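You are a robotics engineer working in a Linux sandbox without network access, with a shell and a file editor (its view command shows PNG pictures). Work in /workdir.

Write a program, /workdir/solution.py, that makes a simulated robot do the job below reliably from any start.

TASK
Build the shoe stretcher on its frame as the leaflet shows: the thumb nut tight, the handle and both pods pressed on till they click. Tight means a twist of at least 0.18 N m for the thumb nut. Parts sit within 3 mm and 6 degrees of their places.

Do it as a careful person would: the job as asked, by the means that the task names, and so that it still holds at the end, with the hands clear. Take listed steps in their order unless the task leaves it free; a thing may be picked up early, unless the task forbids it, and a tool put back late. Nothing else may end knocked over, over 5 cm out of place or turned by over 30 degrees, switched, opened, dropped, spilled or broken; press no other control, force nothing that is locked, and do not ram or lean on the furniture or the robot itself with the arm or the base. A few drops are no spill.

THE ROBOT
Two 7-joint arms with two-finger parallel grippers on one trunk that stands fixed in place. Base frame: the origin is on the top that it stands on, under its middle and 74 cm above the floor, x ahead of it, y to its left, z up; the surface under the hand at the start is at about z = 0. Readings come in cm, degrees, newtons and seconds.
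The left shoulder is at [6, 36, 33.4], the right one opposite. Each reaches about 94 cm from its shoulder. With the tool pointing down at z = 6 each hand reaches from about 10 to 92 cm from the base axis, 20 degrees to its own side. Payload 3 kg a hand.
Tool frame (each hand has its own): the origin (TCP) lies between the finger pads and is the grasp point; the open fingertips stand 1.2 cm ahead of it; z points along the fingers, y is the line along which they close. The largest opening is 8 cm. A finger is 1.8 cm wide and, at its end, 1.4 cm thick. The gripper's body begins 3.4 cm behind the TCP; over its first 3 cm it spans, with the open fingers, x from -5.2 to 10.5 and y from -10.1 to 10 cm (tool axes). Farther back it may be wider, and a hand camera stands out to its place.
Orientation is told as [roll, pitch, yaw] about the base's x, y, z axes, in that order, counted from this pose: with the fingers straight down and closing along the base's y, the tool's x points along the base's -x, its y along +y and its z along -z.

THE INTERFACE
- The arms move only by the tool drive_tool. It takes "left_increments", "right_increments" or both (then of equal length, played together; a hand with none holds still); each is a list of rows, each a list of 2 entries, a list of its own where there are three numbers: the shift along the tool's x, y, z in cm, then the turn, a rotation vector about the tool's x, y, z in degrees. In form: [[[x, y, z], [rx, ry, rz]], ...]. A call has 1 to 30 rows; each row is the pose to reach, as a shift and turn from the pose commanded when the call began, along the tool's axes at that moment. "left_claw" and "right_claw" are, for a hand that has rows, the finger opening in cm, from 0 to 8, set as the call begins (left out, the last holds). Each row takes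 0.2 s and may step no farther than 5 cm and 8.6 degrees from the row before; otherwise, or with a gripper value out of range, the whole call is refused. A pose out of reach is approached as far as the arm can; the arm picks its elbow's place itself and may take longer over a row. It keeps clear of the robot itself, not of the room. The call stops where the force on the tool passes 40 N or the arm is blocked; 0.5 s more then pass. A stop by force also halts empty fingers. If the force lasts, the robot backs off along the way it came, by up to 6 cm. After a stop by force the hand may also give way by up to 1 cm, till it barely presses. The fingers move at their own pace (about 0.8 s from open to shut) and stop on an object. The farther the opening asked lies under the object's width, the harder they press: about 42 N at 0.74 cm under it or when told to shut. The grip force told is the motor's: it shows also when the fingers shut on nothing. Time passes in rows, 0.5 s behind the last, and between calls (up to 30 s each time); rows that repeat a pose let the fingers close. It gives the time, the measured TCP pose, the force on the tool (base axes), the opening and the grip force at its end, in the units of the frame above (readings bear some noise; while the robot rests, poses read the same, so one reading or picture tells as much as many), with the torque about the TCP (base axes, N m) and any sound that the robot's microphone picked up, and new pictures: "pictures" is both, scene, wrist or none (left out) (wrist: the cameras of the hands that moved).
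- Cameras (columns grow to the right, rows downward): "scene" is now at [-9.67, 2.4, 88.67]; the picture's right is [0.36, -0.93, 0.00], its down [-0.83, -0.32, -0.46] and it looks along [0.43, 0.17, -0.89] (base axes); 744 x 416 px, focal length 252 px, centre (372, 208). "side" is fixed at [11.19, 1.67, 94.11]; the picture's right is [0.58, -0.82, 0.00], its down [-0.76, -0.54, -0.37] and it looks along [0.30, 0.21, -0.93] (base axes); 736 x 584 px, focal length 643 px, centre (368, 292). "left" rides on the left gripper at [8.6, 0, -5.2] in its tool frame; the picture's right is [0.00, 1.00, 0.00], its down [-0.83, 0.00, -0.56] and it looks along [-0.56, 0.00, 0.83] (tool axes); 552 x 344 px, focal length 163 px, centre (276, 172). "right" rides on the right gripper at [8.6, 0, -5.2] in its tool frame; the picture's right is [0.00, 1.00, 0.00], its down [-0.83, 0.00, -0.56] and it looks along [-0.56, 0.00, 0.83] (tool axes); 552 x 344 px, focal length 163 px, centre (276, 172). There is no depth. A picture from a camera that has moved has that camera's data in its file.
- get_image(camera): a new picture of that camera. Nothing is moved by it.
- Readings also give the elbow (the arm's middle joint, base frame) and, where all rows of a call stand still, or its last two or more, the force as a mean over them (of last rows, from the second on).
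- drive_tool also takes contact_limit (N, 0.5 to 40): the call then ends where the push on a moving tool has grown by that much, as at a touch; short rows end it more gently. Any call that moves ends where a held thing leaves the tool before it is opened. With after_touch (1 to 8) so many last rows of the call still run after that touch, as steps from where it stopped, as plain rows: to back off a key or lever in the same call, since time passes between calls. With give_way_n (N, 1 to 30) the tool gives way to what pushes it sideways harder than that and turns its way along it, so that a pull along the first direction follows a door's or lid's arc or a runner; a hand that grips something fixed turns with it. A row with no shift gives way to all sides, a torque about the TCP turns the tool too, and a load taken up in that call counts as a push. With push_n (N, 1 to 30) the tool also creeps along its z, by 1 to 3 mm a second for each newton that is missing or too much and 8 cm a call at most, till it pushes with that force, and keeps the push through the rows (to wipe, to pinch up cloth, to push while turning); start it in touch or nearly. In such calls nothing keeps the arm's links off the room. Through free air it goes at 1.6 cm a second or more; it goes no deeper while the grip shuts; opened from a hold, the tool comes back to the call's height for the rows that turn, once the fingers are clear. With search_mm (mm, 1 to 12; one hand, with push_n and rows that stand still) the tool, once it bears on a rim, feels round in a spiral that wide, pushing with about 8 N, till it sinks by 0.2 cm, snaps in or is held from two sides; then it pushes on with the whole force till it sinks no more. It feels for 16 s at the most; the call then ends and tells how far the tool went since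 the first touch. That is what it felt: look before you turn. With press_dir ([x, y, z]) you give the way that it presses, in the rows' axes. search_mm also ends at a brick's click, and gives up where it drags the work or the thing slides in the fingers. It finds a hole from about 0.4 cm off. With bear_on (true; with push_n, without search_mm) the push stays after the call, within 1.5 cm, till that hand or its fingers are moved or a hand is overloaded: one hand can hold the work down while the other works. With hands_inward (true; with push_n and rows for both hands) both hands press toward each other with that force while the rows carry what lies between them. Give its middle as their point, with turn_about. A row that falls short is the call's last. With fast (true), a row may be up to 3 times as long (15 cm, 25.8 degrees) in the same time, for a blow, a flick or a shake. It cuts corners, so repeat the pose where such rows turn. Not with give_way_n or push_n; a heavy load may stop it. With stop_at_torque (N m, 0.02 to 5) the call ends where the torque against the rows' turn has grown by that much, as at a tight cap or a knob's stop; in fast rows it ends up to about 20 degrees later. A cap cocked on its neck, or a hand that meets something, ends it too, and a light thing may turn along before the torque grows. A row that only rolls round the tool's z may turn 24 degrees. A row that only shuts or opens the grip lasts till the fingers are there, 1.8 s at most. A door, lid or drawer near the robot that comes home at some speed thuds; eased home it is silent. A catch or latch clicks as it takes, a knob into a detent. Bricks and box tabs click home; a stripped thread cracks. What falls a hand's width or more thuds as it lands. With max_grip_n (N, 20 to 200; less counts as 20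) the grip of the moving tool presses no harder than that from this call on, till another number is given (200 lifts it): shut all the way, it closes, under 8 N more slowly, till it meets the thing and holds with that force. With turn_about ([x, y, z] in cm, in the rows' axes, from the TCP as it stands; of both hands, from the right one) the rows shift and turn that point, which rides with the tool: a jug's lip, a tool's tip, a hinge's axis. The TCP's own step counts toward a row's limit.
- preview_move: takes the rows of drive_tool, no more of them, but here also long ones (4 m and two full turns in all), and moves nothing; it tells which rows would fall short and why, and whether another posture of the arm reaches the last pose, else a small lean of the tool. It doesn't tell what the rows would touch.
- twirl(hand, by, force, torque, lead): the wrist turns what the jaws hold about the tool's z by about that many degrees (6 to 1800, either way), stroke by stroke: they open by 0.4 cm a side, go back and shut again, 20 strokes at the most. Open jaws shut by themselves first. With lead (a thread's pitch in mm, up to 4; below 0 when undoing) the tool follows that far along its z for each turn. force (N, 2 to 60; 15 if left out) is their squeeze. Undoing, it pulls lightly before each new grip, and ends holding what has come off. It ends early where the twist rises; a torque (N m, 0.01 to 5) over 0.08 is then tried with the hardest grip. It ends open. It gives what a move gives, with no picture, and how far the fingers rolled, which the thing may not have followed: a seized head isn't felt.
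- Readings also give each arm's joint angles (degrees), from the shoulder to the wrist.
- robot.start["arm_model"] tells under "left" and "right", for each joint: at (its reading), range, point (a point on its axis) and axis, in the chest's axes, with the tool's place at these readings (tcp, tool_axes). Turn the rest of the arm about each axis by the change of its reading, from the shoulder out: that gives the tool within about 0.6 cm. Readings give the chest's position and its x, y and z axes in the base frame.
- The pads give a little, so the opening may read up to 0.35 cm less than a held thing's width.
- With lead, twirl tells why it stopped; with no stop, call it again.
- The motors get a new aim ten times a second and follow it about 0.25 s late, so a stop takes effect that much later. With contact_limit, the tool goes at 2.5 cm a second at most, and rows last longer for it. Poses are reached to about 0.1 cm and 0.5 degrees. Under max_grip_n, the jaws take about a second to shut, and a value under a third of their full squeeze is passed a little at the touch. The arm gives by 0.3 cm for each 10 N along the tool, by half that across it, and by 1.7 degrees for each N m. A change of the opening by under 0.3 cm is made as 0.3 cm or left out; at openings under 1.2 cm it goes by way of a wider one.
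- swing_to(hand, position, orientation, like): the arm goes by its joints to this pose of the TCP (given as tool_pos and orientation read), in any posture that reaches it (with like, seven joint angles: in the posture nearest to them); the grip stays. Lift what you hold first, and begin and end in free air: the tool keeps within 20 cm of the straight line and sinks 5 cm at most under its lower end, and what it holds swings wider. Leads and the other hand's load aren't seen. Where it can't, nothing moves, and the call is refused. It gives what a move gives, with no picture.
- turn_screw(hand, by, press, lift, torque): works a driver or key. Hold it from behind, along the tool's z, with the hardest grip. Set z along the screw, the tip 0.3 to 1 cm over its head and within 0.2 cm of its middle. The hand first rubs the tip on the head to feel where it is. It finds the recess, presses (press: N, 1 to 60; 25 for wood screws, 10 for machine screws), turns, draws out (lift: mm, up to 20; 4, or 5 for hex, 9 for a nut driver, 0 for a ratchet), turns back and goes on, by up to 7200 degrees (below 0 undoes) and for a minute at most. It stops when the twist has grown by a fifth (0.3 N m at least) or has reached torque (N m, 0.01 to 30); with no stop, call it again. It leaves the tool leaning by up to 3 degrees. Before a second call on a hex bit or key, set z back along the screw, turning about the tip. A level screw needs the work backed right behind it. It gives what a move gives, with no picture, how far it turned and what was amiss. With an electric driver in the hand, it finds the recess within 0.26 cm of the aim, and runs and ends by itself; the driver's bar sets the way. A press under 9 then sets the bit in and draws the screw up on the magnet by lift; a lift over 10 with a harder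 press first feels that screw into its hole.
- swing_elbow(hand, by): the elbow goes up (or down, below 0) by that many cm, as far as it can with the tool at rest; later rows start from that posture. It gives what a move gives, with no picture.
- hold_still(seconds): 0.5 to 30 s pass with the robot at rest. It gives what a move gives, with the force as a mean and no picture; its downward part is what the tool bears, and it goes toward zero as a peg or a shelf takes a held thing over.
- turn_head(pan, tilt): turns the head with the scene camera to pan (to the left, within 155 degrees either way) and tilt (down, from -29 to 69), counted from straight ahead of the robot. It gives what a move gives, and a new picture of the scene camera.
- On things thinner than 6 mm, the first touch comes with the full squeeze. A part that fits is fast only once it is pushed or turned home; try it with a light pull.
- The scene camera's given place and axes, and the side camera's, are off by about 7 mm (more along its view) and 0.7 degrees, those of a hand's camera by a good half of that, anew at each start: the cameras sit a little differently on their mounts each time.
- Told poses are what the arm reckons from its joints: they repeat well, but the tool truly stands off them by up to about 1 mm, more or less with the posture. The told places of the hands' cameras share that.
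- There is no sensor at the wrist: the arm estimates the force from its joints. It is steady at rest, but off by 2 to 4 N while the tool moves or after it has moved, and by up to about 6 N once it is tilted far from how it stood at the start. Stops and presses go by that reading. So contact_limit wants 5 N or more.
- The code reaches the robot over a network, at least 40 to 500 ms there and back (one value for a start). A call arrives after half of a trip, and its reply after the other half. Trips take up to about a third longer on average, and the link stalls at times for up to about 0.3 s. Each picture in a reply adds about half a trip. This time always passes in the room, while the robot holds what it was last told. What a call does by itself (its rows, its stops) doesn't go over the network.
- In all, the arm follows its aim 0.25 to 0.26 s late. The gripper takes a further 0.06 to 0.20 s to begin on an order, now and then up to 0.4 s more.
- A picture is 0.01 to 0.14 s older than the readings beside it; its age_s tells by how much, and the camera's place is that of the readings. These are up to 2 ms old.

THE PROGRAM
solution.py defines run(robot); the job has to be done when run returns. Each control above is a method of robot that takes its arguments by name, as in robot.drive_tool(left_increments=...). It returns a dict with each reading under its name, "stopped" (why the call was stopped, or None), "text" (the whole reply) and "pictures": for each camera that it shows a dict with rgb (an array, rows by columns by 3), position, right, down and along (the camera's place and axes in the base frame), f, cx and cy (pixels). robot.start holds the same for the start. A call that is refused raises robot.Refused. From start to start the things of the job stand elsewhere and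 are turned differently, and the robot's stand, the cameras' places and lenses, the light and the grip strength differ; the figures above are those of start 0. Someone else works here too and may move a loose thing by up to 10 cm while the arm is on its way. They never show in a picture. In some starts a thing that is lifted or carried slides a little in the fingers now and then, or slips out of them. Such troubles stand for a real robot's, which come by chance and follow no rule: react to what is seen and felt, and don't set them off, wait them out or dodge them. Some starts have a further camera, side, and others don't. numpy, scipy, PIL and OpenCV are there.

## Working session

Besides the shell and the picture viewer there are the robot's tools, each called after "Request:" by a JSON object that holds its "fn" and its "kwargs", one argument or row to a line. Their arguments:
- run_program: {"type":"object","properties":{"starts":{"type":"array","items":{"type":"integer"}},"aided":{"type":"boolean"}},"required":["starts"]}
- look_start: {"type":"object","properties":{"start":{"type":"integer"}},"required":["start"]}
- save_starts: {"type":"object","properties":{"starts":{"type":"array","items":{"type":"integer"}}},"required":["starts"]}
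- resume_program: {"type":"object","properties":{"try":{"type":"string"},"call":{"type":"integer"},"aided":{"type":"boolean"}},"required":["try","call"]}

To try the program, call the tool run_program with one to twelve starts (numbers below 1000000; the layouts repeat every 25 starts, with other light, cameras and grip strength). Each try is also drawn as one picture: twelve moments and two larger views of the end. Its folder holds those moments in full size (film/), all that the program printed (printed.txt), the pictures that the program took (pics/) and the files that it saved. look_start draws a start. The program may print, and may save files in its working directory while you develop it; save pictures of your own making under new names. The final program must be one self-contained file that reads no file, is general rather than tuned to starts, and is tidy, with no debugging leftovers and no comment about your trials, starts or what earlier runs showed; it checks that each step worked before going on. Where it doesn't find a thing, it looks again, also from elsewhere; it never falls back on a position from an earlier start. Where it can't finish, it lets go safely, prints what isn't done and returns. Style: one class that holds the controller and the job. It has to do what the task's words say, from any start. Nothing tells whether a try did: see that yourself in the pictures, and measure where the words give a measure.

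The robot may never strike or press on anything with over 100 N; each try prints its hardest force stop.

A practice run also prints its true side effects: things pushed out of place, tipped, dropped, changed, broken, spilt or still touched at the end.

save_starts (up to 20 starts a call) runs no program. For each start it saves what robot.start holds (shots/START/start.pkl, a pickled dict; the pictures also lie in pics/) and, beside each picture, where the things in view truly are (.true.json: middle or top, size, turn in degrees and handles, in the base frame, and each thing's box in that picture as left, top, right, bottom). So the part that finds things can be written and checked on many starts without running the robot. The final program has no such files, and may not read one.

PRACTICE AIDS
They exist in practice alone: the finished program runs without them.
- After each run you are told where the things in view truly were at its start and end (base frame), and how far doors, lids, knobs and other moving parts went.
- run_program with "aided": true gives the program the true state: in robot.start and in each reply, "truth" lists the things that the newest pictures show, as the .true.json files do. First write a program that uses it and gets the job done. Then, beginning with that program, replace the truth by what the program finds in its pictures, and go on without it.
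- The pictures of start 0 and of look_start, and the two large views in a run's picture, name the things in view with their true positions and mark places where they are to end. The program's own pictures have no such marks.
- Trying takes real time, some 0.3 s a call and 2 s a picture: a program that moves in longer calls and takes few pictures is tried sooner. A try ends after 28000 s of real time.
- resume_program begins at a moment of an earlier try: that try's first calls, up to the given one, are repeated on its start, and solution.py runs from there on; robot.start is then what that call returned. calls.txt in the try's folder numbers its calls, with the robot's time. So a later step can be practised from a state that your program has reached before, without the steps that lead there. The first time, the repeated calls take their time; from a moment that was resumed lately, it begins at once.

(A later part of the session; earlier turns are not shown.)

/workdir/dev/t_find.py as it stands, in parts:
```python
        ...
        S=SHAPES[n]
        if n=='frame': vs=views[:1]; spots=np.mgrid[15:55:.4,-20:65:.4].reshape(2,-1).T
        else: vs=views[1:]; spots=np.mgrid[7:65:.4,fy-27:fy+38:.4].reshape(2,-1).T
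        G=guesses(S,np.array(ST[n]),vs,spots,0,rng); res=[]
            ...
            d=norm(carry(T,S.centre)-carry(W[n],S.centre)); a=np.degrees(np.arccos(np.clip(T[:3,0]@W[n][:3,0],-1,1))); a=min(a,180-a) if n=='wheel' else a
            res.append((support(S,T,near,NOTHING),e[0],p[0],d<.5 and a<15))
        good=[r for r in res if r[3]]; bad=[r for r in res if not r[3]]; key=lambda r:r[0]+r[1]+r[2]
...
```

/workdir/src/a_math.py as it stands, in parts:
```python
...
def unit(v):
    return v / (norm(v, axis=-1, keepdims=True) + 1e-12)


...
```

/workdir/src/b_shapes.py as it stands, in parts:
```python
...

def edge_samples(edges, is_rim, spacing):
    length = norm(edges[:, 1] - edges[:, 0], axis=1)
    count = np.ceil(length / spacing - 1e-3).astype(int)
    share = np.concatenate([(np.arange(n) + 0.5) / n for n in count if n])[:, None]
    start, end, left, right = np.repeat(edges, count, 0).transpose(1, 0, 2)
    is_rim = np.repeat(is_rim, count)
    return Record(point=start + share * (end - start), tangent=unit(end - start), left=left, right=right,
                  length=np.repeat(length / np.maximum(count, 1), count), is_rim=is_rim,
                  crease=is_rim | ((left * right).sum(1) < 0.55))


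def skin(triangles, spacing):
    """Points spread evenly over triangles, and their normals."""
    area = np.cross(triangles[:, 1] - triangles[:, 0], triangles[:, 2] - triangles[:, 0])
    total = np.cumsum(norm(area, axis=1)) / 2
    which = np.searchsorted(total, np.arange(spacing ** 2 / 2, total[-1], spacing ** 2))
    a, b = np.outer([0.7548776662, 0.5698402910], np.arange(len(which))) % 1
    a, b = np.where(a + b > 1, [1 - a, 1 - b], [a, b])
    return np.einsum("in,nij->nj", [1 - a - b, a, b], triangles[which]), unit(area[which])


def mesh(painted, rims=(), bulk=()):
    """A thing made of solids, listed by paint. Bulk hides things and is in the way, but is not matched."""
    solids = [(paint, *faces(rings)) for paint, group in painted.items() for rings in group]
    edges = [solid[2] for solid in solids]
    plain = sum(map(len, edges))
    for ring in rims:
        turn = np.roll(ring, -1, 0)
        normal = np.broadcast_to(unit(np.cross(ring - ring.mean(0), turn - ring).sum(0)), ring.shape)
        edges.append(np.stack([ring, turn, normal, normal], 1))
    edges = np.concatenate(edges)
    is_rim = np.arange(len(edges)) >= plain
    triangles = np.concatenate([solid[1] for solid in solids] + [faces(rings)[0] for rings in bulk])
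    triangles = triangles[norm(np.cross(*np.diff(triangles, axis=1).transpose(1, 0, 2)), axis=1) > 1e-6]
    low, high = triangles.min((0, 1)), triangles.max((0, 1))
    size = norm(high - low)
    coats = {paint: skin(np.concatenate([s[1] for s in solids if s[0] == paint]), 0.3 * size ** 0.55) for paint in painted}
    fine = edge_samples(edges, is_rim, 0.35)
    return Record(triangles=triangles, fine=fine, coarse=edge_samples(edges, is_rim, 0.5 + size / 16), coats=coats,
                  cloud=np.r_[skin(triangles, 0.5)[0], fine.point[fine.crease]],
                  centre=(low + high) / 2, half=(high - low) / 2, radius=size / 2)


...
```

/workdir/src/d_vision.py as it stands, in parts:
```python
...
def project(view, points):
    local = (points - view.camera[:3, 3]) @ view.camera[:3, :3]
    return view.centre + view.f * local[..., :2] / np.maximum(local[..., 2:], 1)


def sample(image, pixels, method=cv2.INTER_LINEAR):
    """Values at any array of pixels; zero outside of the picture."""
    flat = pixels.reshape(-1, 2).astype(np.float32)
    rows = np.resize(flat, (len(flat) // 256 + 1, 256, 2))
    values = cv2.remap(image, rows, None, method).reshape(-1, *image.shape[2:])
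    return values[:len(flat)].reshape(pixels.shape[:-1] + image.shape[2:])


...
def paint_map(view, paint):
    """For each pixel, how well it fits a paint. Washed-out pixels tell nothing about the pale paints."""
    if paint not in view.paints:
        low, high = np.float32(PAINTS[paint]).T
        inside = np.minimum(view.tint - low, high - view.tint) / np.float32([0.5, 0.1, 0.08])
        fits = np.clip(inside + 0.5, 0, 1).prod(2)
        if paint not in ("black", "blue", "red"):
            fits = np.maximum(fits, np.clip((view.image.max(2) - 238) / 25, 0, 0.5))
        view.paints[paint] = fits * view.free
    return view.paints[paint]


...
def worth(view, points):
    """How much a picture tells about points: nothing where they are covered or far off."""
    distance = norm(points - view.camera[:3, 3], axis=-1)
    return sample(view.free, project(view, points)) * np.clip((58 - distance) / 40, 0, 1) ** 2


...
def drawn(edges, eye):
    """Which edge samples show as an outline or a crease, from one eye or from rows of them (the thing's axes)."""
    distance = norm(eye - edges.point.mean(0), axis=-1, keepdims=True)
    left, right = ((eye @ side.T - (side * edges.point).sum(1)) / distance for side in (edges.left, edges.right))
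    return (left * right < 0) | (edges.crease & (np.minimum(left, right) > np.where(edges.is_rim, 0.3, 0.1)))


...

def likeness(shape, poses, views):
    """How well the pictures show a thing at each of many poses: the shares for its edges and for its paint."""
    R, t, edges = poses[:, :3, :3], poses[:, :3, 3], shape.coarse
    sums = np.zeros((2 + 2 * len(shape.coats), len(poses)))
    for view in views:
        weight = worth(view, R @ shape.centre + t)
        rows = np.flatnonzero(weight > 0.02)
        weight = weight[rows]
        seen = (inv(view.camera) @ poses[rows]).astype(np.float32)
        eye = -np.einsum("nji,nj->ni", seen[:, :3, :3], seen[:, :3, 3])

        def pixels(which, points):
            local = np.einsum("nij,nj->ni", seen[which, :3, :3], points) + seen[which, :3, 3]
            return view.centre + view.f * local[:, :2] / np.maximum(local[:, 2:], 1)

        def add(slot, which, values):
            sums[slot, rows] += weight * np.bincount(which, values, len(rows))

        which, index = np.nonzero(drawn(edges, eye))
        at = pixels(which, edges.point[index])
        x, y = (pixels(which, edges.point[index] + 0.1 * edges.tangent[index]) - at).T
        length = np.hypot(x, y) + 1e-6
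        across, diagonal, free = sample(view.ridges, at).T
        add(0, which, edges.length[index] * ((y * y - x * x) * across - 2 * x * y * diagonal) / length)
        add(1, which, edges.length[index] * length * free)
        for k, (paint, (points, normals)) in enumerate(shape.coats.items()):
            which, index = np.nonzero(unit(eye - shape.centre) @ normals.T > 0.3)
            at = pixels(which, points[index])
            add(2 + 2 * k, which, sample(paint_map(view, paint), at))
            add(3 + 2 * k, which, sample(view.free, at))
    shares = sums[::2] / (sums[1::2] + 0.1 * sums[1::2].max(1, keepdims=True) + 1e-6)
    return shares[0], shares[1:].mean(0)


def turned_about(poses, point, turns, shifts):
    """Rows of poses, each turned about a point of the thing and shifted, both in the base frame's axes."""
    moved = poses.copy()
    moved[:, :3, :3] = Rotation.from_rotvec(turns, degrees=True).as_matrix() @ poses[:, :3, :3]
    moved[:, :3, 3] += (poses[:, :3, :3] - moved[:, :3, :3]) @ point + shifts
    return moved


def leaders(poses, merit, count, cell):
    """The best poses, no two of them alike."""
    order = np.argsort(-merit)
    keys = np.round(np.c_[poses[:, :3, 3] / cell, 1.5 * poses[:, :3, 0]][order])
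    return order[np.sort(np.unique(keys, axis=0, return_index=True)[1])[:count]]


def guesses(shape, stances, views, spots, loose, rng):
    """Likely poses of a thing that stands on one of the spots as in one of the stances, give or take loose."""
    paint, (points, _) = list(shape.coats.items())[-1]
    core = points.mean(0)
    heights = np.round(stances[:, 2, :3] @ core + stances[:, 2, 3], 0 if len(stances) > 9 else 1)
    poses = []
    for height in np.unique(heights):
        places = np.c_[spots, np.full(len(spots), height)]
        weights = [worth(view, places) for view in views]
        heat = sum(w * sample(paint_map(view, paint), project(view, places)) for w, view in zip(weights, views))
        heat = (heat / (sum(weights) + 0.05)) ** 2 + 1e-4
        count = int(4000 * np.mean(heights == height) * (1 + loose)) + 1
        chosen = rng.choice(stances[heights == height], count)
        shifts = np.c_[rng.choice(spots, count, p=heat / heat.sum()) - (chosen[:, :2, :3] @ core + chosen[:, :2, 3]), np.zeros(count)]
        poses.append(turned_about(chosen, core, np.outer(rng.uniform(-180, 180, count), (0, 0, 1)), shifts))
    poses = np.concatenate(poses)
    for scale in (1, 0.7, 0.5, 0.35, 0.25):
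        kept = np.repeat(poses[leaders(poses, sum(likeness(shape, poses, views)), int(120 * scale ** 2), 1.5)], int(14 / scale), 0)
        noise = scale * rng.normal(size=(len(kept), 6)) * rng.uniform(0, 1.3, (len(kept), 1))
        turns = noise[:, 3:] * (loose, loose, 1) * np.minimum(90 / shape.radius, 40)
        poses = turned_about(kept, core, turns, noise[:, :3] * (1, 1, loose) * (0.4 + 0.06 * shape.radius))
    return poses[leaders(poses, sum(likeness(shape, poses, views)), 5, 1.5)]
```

```bash
cd /workdir; python - <<'E'
s=open('src/d_vision.py').read()
a=s.index('def likeness'); b=s.index('def turned_about')
s=s[:a]+'''def likeness(shape, poses, views):
    """How well the three best pictures of each of many poses show a thing there: shares for its edges and its paint."""
    edges = shape.coarse
    weights = np.array([worth(view, poses[:, :3, :3] @ shape.centre + poses[:, :3, 3]) for view in views])
    weights *= weights >= np.sort(weights, 0)[-3:][0]
    sums = np.zeros((2 + 2 * len(shape.coats), len(poses)))
    for view, weight in zip(views, weights):
        rows = np.flatnonzero(weight)
        seen = (inv(view.camera) @ poses[rows])[:, :3].astype(np.float32)
        eye = -np.einsum("nji,nj->ni", seen[..., :3], seen[..., 3])

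        def pixels(points, shown):
            points = np.c_[points, np.ones(len(points))].astype(np.float32)
            x, y, z = ((seen[:, axis] @ points.T).ravel()[shown] for axis in range(3))
            return np.stack([x, y], 1) * (view.f / np.maximum(z, 1))[:, None] + np.float32(view.centre)

        def add(slot, shown, count, values):
            sums[slot, rows] += weight[rows] * np.bincount(shown // count, values, len(rows))

        shown, count = np.flatnonzero(drawn(edges, eye)), len(edges.point)
        at = pixels(edges.point, shown)
        x, y = (pixels(edges.point + edges.tangent * edges.length[:, None] / 10, shown) - at).T
        length = np.hypot(x, y) + 1e-6
        across, diagonal, free = sample(view.ridges, at).T
        add(0, shown, count, ((y * y - x * x) * across - 2 * x * y * diagonal) / length)
        add(1, shown, count, length * free)
        for k, (paint, (points, normals)) in enumerate(shape.coats.items(), 1):
            shown = np.flatnonzero(unit(eye - shape.centre) @ normals.T > 0.3)
            for slot, values in enumerate(sample(paint_map(view, paint), pixels(points, shown)).T):
                add(2 * k + slot, shown, len(points), values)
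    shares = sums[::2] / (sums[1::2] + 0.1 * sums[1::2].max(1, keepdims=True) + 1e-6)
    return shares[0], shares[1:].mean(0)


'''+s[b:]
s=s.replace('''        view.paints[paint] = fits * view.free
''','''        view.paints[paint] = np.dstack([fits * view.free, view.free])
''').replace('"""For each pixel, how well it fits a paint. Washed','"""For each pixel, how well it fits a paint and whether it is free. Washed')
s=s.replace('''    distance = norm(eye - edges.point.mean(0), axis=-1, keepdims=True)
    left, right = ((eye @ side.T - (side * edges.point).sum(1)) / distance for side in (edges.left, edges.right))
    return (left * right < 0) | (edges.crease & (np.minimum(left, right) > np.where(edges.is_rim, 0.3, 0.1)))
''','''    eye = np.float32(np.insert(eye, 3, 1, axis=-1) / norm(eye - edges.point.mean(0), axis=-1, keepdims=True))
    left, right = eye @ edges.left, eye @ edges.right
    return (left * right < 0) | (np.minimum(left, right) > edges.least)
''')
a=s.index('def guesses')
s=s[:a]+'''def guesses(shape, stances, views, area, loose, rng):
    """Likely poses of a thing that stands in an area (two corners) as in one of the stances, give or take loose."""
    paint, (points, _) = list(shape.coats.items())[-1]
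    core, around = points.mean(0), (int(6 * np.ptp(points, axis=0).max()) | 1,) * 2
    spots = np.mgrid[area[0][0]:area[1][0]:0.4, area[0][1]:area[1][1]:0.4].transpose(1, 2, 0)
    heights = np.round(stances[:, 2, :3] @ core + stances[:, 2, 3], 0 if len(stances) > 9 else 1)
    poses = []
    for height in np.unique(heights):
        places = np.insert(spots, 2, height, axis=2)
        weights = [worth(view, places) for view in views]
        heat = sum(w * sample(paint_map(view, paint), project(view, places))[..., 0] for w, view in zip(weights, views))
        heat /= sum(weights) + 0.05
        heat = np.maximum(heat - cv2.blur(heat, around), 0.02).ravel() ** 3
        count = int(3000 * np.mean(heights == height) * (1 + loose)) + 1
        chosen = rng.choice(stances[heights == height], count)
        shifts = rng.choice(places.reshape(-1, 3), count, p=heat / heat.sum()) - chosen[:, :3, :3] @ core - chosen[:, :3, 3]
        poses.append(turned_about(chosen, core, np.outer(rng.uniform(-180, 180, count), (0, 0, 1)), shifts * (1, 1, 0)))
    poses = np.concatenate(poses)
    for scale in (1, 0.7, 0.5, 0.35, 0.25):
        best = leaders(poses, sum(likeness(shape, poses, views)), int(90 * scale ** 2 * (1 + loose)), 1.5)
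        kept = np.repeat(poses[best], int(12 / scale), 0)
        noise = scale * rng.normal(size=(len(kept), 6)) * rng.uniform(0, 1.3, (len(kept), 1))
        turns = noise[:, 3:] * (loose, loose, 1) * np.minimum(90 / shape.radius, 40)
        poses = turned_about(kept, core, turns, noise[:, :3] * (1, 1, loose) * (0.4 + 0.06 * shape.radius))
    return poses[leaders(poses, sum(likeness(shape, poses, views)), 4, 1.5)]
'''
open('src/d_vision.py','w').write(s)
s=open('src/b_shapes.py').read()
a=s.index('def edge_samples'); b=s.index('def skin')
s=s[:a]+'''def edge_samples(edges, is_rim, spacing):
    """Points along edges, with the planes on both sides and how squarely both must face an eye to show a crease."""
    length = norm(edges[:, 1] - edges[:, 0], axis=1)
    count = np.ceil(length / spacing - 1e-3).astype(int)
    share = np.concatenate([(np.arange(n) + 0.5) / n for n in count if n])[:, None]
    start, end, left, right = np.repeat(edges, count, 0).transpose(1, 0, 2)
    point, is_rim = start + share * (end - start), np.repeat(is_rim, count)
    planes = [np.float32(np.c_[normal, -(normal * point).sum(1)].T) for normal in (left, right)]
    return Record(point=point, tangent=unit(end - start), length=np.repeat(length / np.maximum(count, 1), count),
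                  left=planes[0], right=planes[1], is_rim=is_rim,
                  least=np.float32(np.select([is_rim, (left * right).sum(1) < 0.55], [0.3, 0.1], 9)))


'''+s[b:]
s=s.replace("fine.point[fine.crease]","fine.point[fine.least < 1]")
open('src/b_shapes.py','w').write(s)
s=open('dev/t_find.py').read()
s=s.replace("spots=np.mgrid[15:55:.4,-20:65:.4].reshape(2,-1).T","spots=((15,-20),(55,65))").replace("spots=np.mgrid[7:65:.4,fy-27:fy+38:.4].reshape(2,-1).T","spots=((7,fy-27),(65,fy+38))").replace("d<.5 and","d<(.5 if n!='frame' else 1.5) and")
open('dev/t_find.py','w').write(s)
E
export OMP_NUM_THREADS=1 OPENBLAS_NUM_THREADS=1; (python dev/t_find.py 0 > /tmp/a.txt 2>&1 &  python dev/t_find.py 1 > /tmp/b.txt 2>&1; wait); cat /tmp/a.txt /tmp/b.txt
```

```text
101 fr 77/40/87 (61/33/87) le 88/62/85 (-) ri 77/57/83 (-) he 83/52/63 (36/27/60) sp 83/48/63 (-) yo!!! - (63/41/83) nu 60/55/85 (34/16/68) wh 84/61/87 (-) ha 91/71/74 (79/63/75) wh 82/38/89 (-) bl 94/47/85 (79/41/80) 11s
106 fr 84/40/88 (62/32/90) le 84/58/81 (38/32/79) ri 88/63/81 (-) he 82/47/82 (47/36/76) sp 85/48/67 (-) yo 89/68/90 (61/43/89) nu 92/71/88 (-) wh 91/73/89 (55/49/83) ha 89/65/78 (84/59/81) wh 91/35/89 (-) bl 93/46/83 (65/37/77) 8s
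109 fr 70/38/88 (51/28/83) le 77/56/77 (39/35/78) ri 83/62/85 (-) he!!! - (27/20/63) sp 78/50/75 (-) yo 77/69/90 (57/46/89) nu 79/76/89 (-) wh 85/71/86 (-) ha 78/67/78 (69/65/78) wh!!! - (33/10/90) bl!!! 76/46/61 (74/46/66) 9s
114 fr 85/41/86 (68/32/87) le 89/57/61 (42/26/78) ri 83/44/81 (-) he 90/60/79 (60/42/77) sp 87/52/61 (69/31/45) yo!!! - (65/41/87) nu 92/70/86 (-) wh 90/54/86 (-) ha 92/66/66 (85/60/66) wh 89/29/86 (73/24/82) bl 94/56/76 (72/46/78) 9s
117 fr 69/42/87 (-) le 64/52/83 (-) ri 63/57/85 (-) he 69/49/68 (31/31/68) sp 75/46/55 (27/19/84) yo!!! - (58/44/88) nu 84/70/72 (-) wh 75/61/82 (-) ha 83/68/59 (75/62/57) wh 72/30/88 (45/11/84) bl 86/43/89 (67/39/79) 8s
123 fr 84/38/88 (63/29/87) le 80/56/76 (36/34/72) ri 89/65/76 (-) he 86/56/76 (41/34/80) sp 87/51/62 (67/29/63) yo 86/68/89 (58/42/90) nu 89/55/67 (-) wh 87/73/90 (-) ha!!! - (35/29/88) wh 84/38/86 (59/24/85) bl 93/48/85 (71/37/76) 10s
103 fr 63/36/89 (-) le 66/55/78 (37/38/82) ri 83/61/87 (27/29/72) he 76/54/76 (36/34/71) sp 74/46/79 (-) yo 78/70/89 (57/43/88) nu 84/66/80 (-) wh 84/73/90 (-) ha 81/65/36 (76/61/34) wh 76/41/86 (59/36/84) bl 87/44/87 (-) 11s
107 fr 86/39/87 (67/31/90) le 85/52/82 (46/35/79) ri 91/66/81 (-) he 87/56/66 (43/34/60) sp 86/50/76 (67/30/69) yo!!! - (61/40/87) nu 95/64/85 (45/43/69) wh 88/73/90 (-) ha!!! - (32/21/78) wh 93/46/85 (66/33/81) bl 91/52/88 (72/40/82) 9s
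113 fr 82/43/87 (-) le 89/61/80 (-) ri 77/46/83 (-) he 78/53/53 (40/31/50) sp 86/44/37 (13/3/68) yo 89/66/89 (62/44/87) nu 83/67/81 (-) wh 87/71/84 (-) ha 90/68/74 (86/61/75) wh!!! - (44/18/82) bl 89/49/77 (79/48/73) 9s
116 fr 79/35/88 (65/30/90) le 81/55/83 (-) ri 84/54/79 (-) he 79/58/86 (-) sp 83/50/72 (-) yo!!! - (63/40/89) nu 90/72/90 (-) wh 88/60/85 (-) ha!!! - (22/19/87) wh 90/48/88 (66/33/80) bl 87/37/78 (82/47/72) 9s
120 fr 85/38/85 (-) le 90/59/84 (54/39/81) ri 77/48/85 (-) he 84/53/70 (-) sp 87/54/64 (55/33/50) yo 81/67/88 (51/42/86) nu 93/66/79 (-) wh 86/64/88 (61/51/87) ha 92/71/74 (77/64/78) wh 85/44/88 (69/35/81) bl 86/32/67 (72/41/62) 9s
124 fr 91/45/89 (62/34/90) le 91/59/76 (-) ri 88/57/78 (-) he 84/46/70 (49/29/70) sp 82/44/62 (70/30/47) yo 85/68/89 (60/39/87) nu 92/66/83 (-) wh 88/65/86 (-) ha 94/70/70 (87/61/76) wh 86/45/87 (-) bl 94/55/86 (70/42/82) 11s
```

```bash
cd /workdir; ls; ls src dev; wc -l src/*
```

```text
dev
pics
runs
shots
solution.py
src
start0
t_truth.py
dev:
ba.py
base.py
db.pk
ex2.py
g_lathe.py
g_rest.py
g_toe.py
geo.py
gfit.py
layouts.py
lib.py
m.py
rect.py
t_cal.py
t_col.py
t_find.py
t_fing.py
t_fit.py
t_kin.py
t_nut.py
toe.pk
toe2.pk
tri.py

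src:
a_math.py
b_shapes.py
c_arm.py
d_vision.py
   82 src/a_math.py
  171 src/b_shapes.py
   64 src/c_arm.py
  280 src/d_vision.py
  597 total
```

```bash
cd /workdir; cat src/a_math.py src/b_shapes.py
```

```text
"""Builds the shoe stretcher on its frame with two arms and their hand cameras.

Lengths are in cm, angles in degrees. A pose is a 4 x 4 matrix. Every part is a small mesh; it is
found and measured by matching the edges of that mesh with the pictures.
"""
from itertools import product
from types import SimpleNamespace as Record

import cv2
import numpy as np
from numpy.linalg import inv, norm
from scipy.ndimage import maximum_filter
from scipy.spatial.transform import Rotation


# ---------------------------------------------------------------- poses

def unit(v):
    return v / (norm(v, axis=-1, keepdims=True) + 1e-12)


def pose(shift=(0, 0, 0), roll=0, pitch=0, yaw=0):
    T = np.eye(4)
    T[:3, :3] = Rotation.from_euler("xyz", [roll, pitch, yaw], degrees=True).as_matrix()
    T[:3, 3] = shift
    return T


def nudge(step):
    """The pose of a shift and a rotation vector."""
    T = np.eye(4)
    T[:3, :3] = Rotation.from_rotvec(step[3:], degrees=True).as_matrix()
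    T[:3, 3] = step[:3]
    return T


def step_of(T):
    return np.r_[T[:3, 3], Rotation.from_matrix(T[:3, :3]).as_rotvec(degrees=True)]


def apart(A, B):
    """Distance and angle between two poses."""
    step = step_of(inv(A) @ B)
    return norm(step[:3]), norm(step[3:])


def carry(T, points):
    return np.asarray(points, float) @ T[:3, :3].T + T[:3, 3]


def shifted(T, shift):
    T = T.copy()
    T[:3, 3] += shift
    return T


def raised(T, height):
    return shifted(T, (0, 0, height))


def at_height(T, z):
    return raised(T, z - T[2, 3])


def heading(T):
    return np.degrees(np.arctan2(T[1, 0], T[0, 0]))


def line(A, B, cm, degrees):
    """Poses from A (left out) to B in even steps no longer than those given."""
    step = step_of(inv(A) @ B)
    count = int(np.ceil(max(norm(step[:3]) / cm, norm(step[3:]) / degrees, 1e-3)))
    return [A @ nudge(step * (i + 1) / count) for i in range(count)]


DOWN = np.diag([-1.0, 1, -1, 1])
FLIP = np.diag([-1.0, -1, 1, 1])


def tool_pose(position, roll=0, pitch=0, yaw=0):
    return pose(position, roll, pitch, yaw) @ DOWN



# ---------------------------------------------------------------- meshes

def lathe(profile, at=(0, 0, 0), sides=16):
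    """Rings round z from pairs of radius and height."""
    angle = np.arange(sides) * 2 * np.pi / sides
    return np.array([np.c_[r * np.cos(angle), r * np.sin(angle), np.full(sides, z)] for r, z in profile]) + at


def along_x(rings):
    return rings[..., [2, 0, 1]]


def prism(outline, low, high):
    return np.array([np.c_[outline, np.full(len(outline), z)] for z in (low, high)], float)


def box(x0, x1, y0, y1, z0, z1):
    return prism([(x0, y0), (x1, y0), (x1, y1), (x0, y1)], z0, z1)


def mirrored(xs, ys):
    return np.r_[np.c_[xs, ys], np.c_[xs, np.negative(ys)][::-1]]


def rim(x, y, z, radius, slope=(0, 0)):
    """The mouth of a hole that opens upward."""
    ring = lathe([(radius, 0)])[0]
    ring[:, 2] = ring[:, :2] @ slope
    return ring + (x, y, z)


def faces(rings):
    """Triangles of a closed stack of rings, and its edges, each with its ends and the normals on both sides."""
    ends = [np.broadcast_to(ring.mean(0), ring.shape)[None] for ring in (rings[0], rings[-1])]
    grid = np.concatenate([ends[0], rings, ends[1]])
    turn = np.roll(grid, -1, 1)
    area = np.cross(turn[1:] - grid[:-1], grid[1:] - turn[:-1])
    out = 1 if (area * grid[1:]).sum() > 0 else -1
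    normal = out * unit(area)
    triangles = [np.stack(corners[::out], 2).reshape(-1, 3, 3)
                 for corners in ((grid[:-1], turn[:-1], turn[1:]), (grid[:-1], turn[1:], grid[1:]))]
    edges = [np.stack(edge, 2).reshape(-1, 4, 3)
             for edge in ((grid[1:-1], turn[1:-1], normal[:-1], normal[1:]),
                          (grid[1:-2], grid[2:-1], normal[1:-1], np.roll(normal, 1, 1)[1:-1]))]
    return np.concatenate(triangles), np.concatenate(edges)


def edge_samples(edges, is_rim, spacing):
    """Points along edges, with the planes on both sides and how squarely both must face an eye to show a crease."""
    length = norm(edges[:, 1] - edges[:, 0], axis=1)
    count = np.ceil(length / spacing - 1e-3).astype(int)
    share = np.concatenate([(np.arange(n) + 0.5) / n for n in count if n])[:, None]
    start, end, left, right = np.repeat(edges, count, 0).transpose(1, 0, 2)
    point, is_rim = start + share * (end - start), np.repeat(is_rim, count)
    planes = [np.float32(np.c_[normal, -(normal * point).sum(1)].T) for normal in (left, right)]
    return Record(point=point, tangent=unit(end - start), length=np.repeat(length / np.maximum(count, 1), count),
                  left=planes[0], right=planes[1], is_rim=is_rim,
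                  least=np.float32(np.select([is_rim, (left * right).sum(1) < 0.55], [0.3, 0.1], 9)))


def skin(triangles, spacing):
    """Points spread evenly over triangles, and their normals."""
    area = np.cross(triangles[:, 1] - triangles[:, 0], triangles[:, 2] - triangles[:, 0])
    total = np.cumsum(norm(area, axis=1)) / 2
    which = np.searchsorted(total, np.arange(spacing ** 2 / 2, total[-1], spacing ** 2))
    a, b = np.outer([0.7548776662, 0.5698402910], np.arange(len(which))) % 1
    a, b = np.where(a + b > 1, [1 - a, 1 - b], [a, b])
    return np.einsum("in,nij->nj", [1 - a - b, a, b], triangles[which]), unit(area[which])


def mesh(painted, rims=(), bulk=()):
    """A thing made of solids, listed by paint. Bulk hides things and is in the way, but is not matched."""
    solids = [(paint, *faces(rings)) for paint, group in painted.items() for rings in group]
    edges = [solid[2] for solid in solids]
    plain = sum(map(len, edges))
    for ring in rims:
        turn = np.roll(ring, -1, 0)
        normal = np.broadcast_to(unit(np.cross(ring - ring.mean(0), turn - ring).sum(0)), ring.shape)
        edges.append(np.stack([ring, turn, normal, normal], 1))
    edges = np.concatenate(edges)
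    is_rim = np.arange(len(edges)) >= plain
    triangles = np.concatenate([solid[1] for solid in solids] + [faces(rings)[0] for rings in bulk])
    triangles = triangles[norm(np.cross(*np.diff(triangles, axis=1).transpose(1, 0, 2)), axis=1) > 1e-6]
    low, high = triangles.min((0, 1)), triangles.max((0, 1))
    size = norm(high - low)
    coats = {paint: skin(np.concatenate([s[1] for s in solids if s[0] == paint]), 0.3 * size ** 0.55) for paint in painted}
    fine = edge_samples(edges, is_rim, 0.35)
    return Record(triangles=triangles, fine=fine, coarse=edge_samples(edges, is_rim, 0.5 + size / 16), coats=coats,
                  cloud=np.r_[skin(triangles, 0.5)[0], fine.point[fine.least < 1]],
                  centre=(low + high) / 2, half=(high - low) / 2, radius=size / 2)


# ---------------------------------------------------------------- the things of the job

def toe_half(side, socket):
    """x runs toward the toe, y from the inner face."""
    xs = np.array([-7, -5.8, -4.28, -3, -1.7, -0.8, 0.3, 1.8, 3.2, 4.5, 5.6, 6.4, 7])
    heights = [4.42, 4.41, 4.41, 4.41, 4.4, 3.96, 3.51, 3.11, 2.79, 2.54, 2.37, 2.12, 1.67]
    widths = [2.1, 2.19, 2.68, 3.14, 3.63, 3.78, 3.78, 3.68, 3.45, 2.91, 2.27, 1.54, 0.56]
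    setbacks = [0, 0, 0, 0.13, 0.27, 0.34, 0.37, 0.36, 0.33, 0.23, 0.11, 0, 0]
    powers = 2 / np.interp(xs, [-7, -4.5, -1.7, 2, 7], [8, 5.9, 2.5, 2.64, 2.94])
    chamfers = np.interp(xs, [-7, -4.28], [0.71, 0])
    angle = np.linspace(0, np.pi / 2, 9)
    rings = []
    for x, height, width, setback, power, inner in zip(xs, heights, widths, setbacks, powers, chamfers):
        y = inner + setback + (width - inner - setback) * np.abs(np.cos(angle)) ** power
        rings.append(np.c_[np.full(10, x), side * np.r_[inner, y], np.r_[0, height * np.sin(angle) ** power]])
    rims = [rim(-4.44, side * 1.17, 4.41, 0.31), rim(4.16, side * 0.88, 2.57, 0.31, (-0.18, -0.14 * side)),
            rim(*socket, 0.265)]
    return mesh({"wood": [np.array(rings)]}, rims)


def heel_block():
    bottom = mirrored([2.83, 0.98, -0.52, -1.66, -2.41, -2.69], [2.81, 2.83, 2.7, 2.18, 1.36, 0.42])
    top = mirrored([2.85, 1.11, -0.27, -1.3, -1.88, -2.16], [2.32, 2.4, 2.3, 1.89, 1.25, 0.48])
    body = np.array([np.c_[bottom, np.zeros(12)], np.c_[top, np.full(12, 4.4)]])
    slot = np.array([(2.84, -0.5, 0), (2.84, 0.5, 0), (2.84, 0.5, 2.9), (2.84, -0.5, 2.9)])
    return mesh({"wood": [body]}, [rim(0.05, y, 4.4, 0.32) for y in (-1.3, 1.3)] + [slot])


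def stretcher_frame():
    """x runs toward the toe; the origin lies on the table under the middle of the plate."""
    def pin(x, y, top, radius=0.275):
        return lathe([(radius, 1.4), (radius, top - 0.2), (0.1, top)], (x, y, 0), 12)

    steel = [box(-11.55, 11.55, -2.08, 2.08, 1.1, 1.4), pin(4.12, 0, 6.9, 0.29)]
    tray = [box(-12.8, 12.8, -3.3, 3.3, 0, 1)]
    for side in (-1, 1):
        steel += [pin(-7.28, 1.3 * side, 5.6), pin(1.92, 1.6 * side, 6.3), pin(10.5, 1.3 * side, 3.1)]
        tray += [box(-10.65, 10.65, 2.15 * side, 3.3 * side, 1, 1.38), box(11.6 * side, 12.8 * side, -2.95, 2.95, 1, 1.38)]
    for x in (-11.18, -2.27):
        prong = np.array([(0.45, 3.4), (1.09, 3.4), (1.09, 4.8), (0.69, 4.8), (0.45, 4.35)])
        steel += [box(x - 0.3, x + 0.3, -1.09, 1.09, 1.4, 3.4)]
        steel += [along_x(prism(prong * (side, 1), x - 0.3, x + 0.3)) for side in (-1, 1)]
    return mesh({"steel": steel}, bulk=tray)


def cone_spindle():
    shaft = [(0.24, -8.35), (0.39, -8.1), (0.39, 3.55), (0.79, 3.55), (0.79, 3.85), (0.39, 3.85),
             (0.39, 4.67), (0.79, 4.67), (0.79, 5), (0.39, 5), (0.39, 5.5)]
    return mesh({"steel": [along_x(lathe(shaft))], "brass": [along_x(lathe([(0.94, 5.5), (0.98, 5.76), (0.29, 8.45)]))]})


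def round_part(paint, profile, bores=(), bulk=()):
    """x runs the way that the part is pushed on. Bores: pairs of radius and x."""
    rims = [along_x(rim(0, 0, x, radius))[::int(np.sign(x))] for radius, x in bores]
    return mesh({paint: [along_x(lathe(profile, sides=20))]}, rims, bulk)


POD = [(0.15, -1.14), (0.46, -1.05), (0.68, -0.86), (0.8, -0.57), (0.79, 0.27), (0.25, 0.27), (0.25, 1), (0.13, 1.16)]
SOCKETS = {"white pod": (0.97, 2.08, 2.72), "blue pod": (1.96, -2.08, 2.42)}
SHAPES = {
    "frame": stretcher_frame(),
    "left half": toe_half(1, SOCKETS["white pod"]),
    "right half": toe_half(-1, SOCKETS["blue pod"]),
    "spindle": cone_spindle(),
    "heel": heel_block(),
    "yoke": mesh({"steel": [prism(mirrored([-1.91, -0.52, 1.93], [2.24, 2.26, 0.69]), -0.15, 0.15)]},
                 [rim(-1.14, 1.6, 0.15, 0.325), rim(-1.14, -1.6, 0.15, 0.325), rim(1.06, 0, 0.15, 0.34)]),
    "nut": round_part("brass", [(1.28, -0.7), (1.26, 0.28)], [(0.3, -0.7)], [along_x(lathe([(0.7, 0.28), (0.7, 0.7)]))]),
    "wheel": round_part("red", [(1.92, -0.7), (1.92, 0.7)], [(0.45, -0.7), (0.45, 0.7)]),
    "handle": round_part("black", [(0.5, -2.31), (0.92, -2.16), (1.15, -1.98), (1.23, -1.75), (1.23, 2.33)], [(0.41, 2.33)]),
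    "white pod": round_part("white", POD),
    "blue pod": round_part("blue", POD),
    "rest": mesh({"wood": [box(-16.7, 9.4, -2.6, 2.6, 0, 0.4), box(-14.5, -12.1, -1.6, 1.6, 0.4, 2.1)]
                  + [box(*span, -0.8, 0.8, 0.4, 2.35) for span in ((-6.6, -5.6), (1.8, 3), (6.4, 7.2))]}),
    "board": mesh({"wood": [box(-8.9, 16.1, -3, 3, 0, 0.4), box(-7.5, -5.3, -1.3, 1.3, 0.4, 2), box(-1, 0.6, -0.8, 0.8, 0.4, 1.6)]
                   + [lathe([(0.7, 0.4), (0.7, 2.1)], (x, 0, 0)) for x in (9.6, 14.2)]}),
}
```

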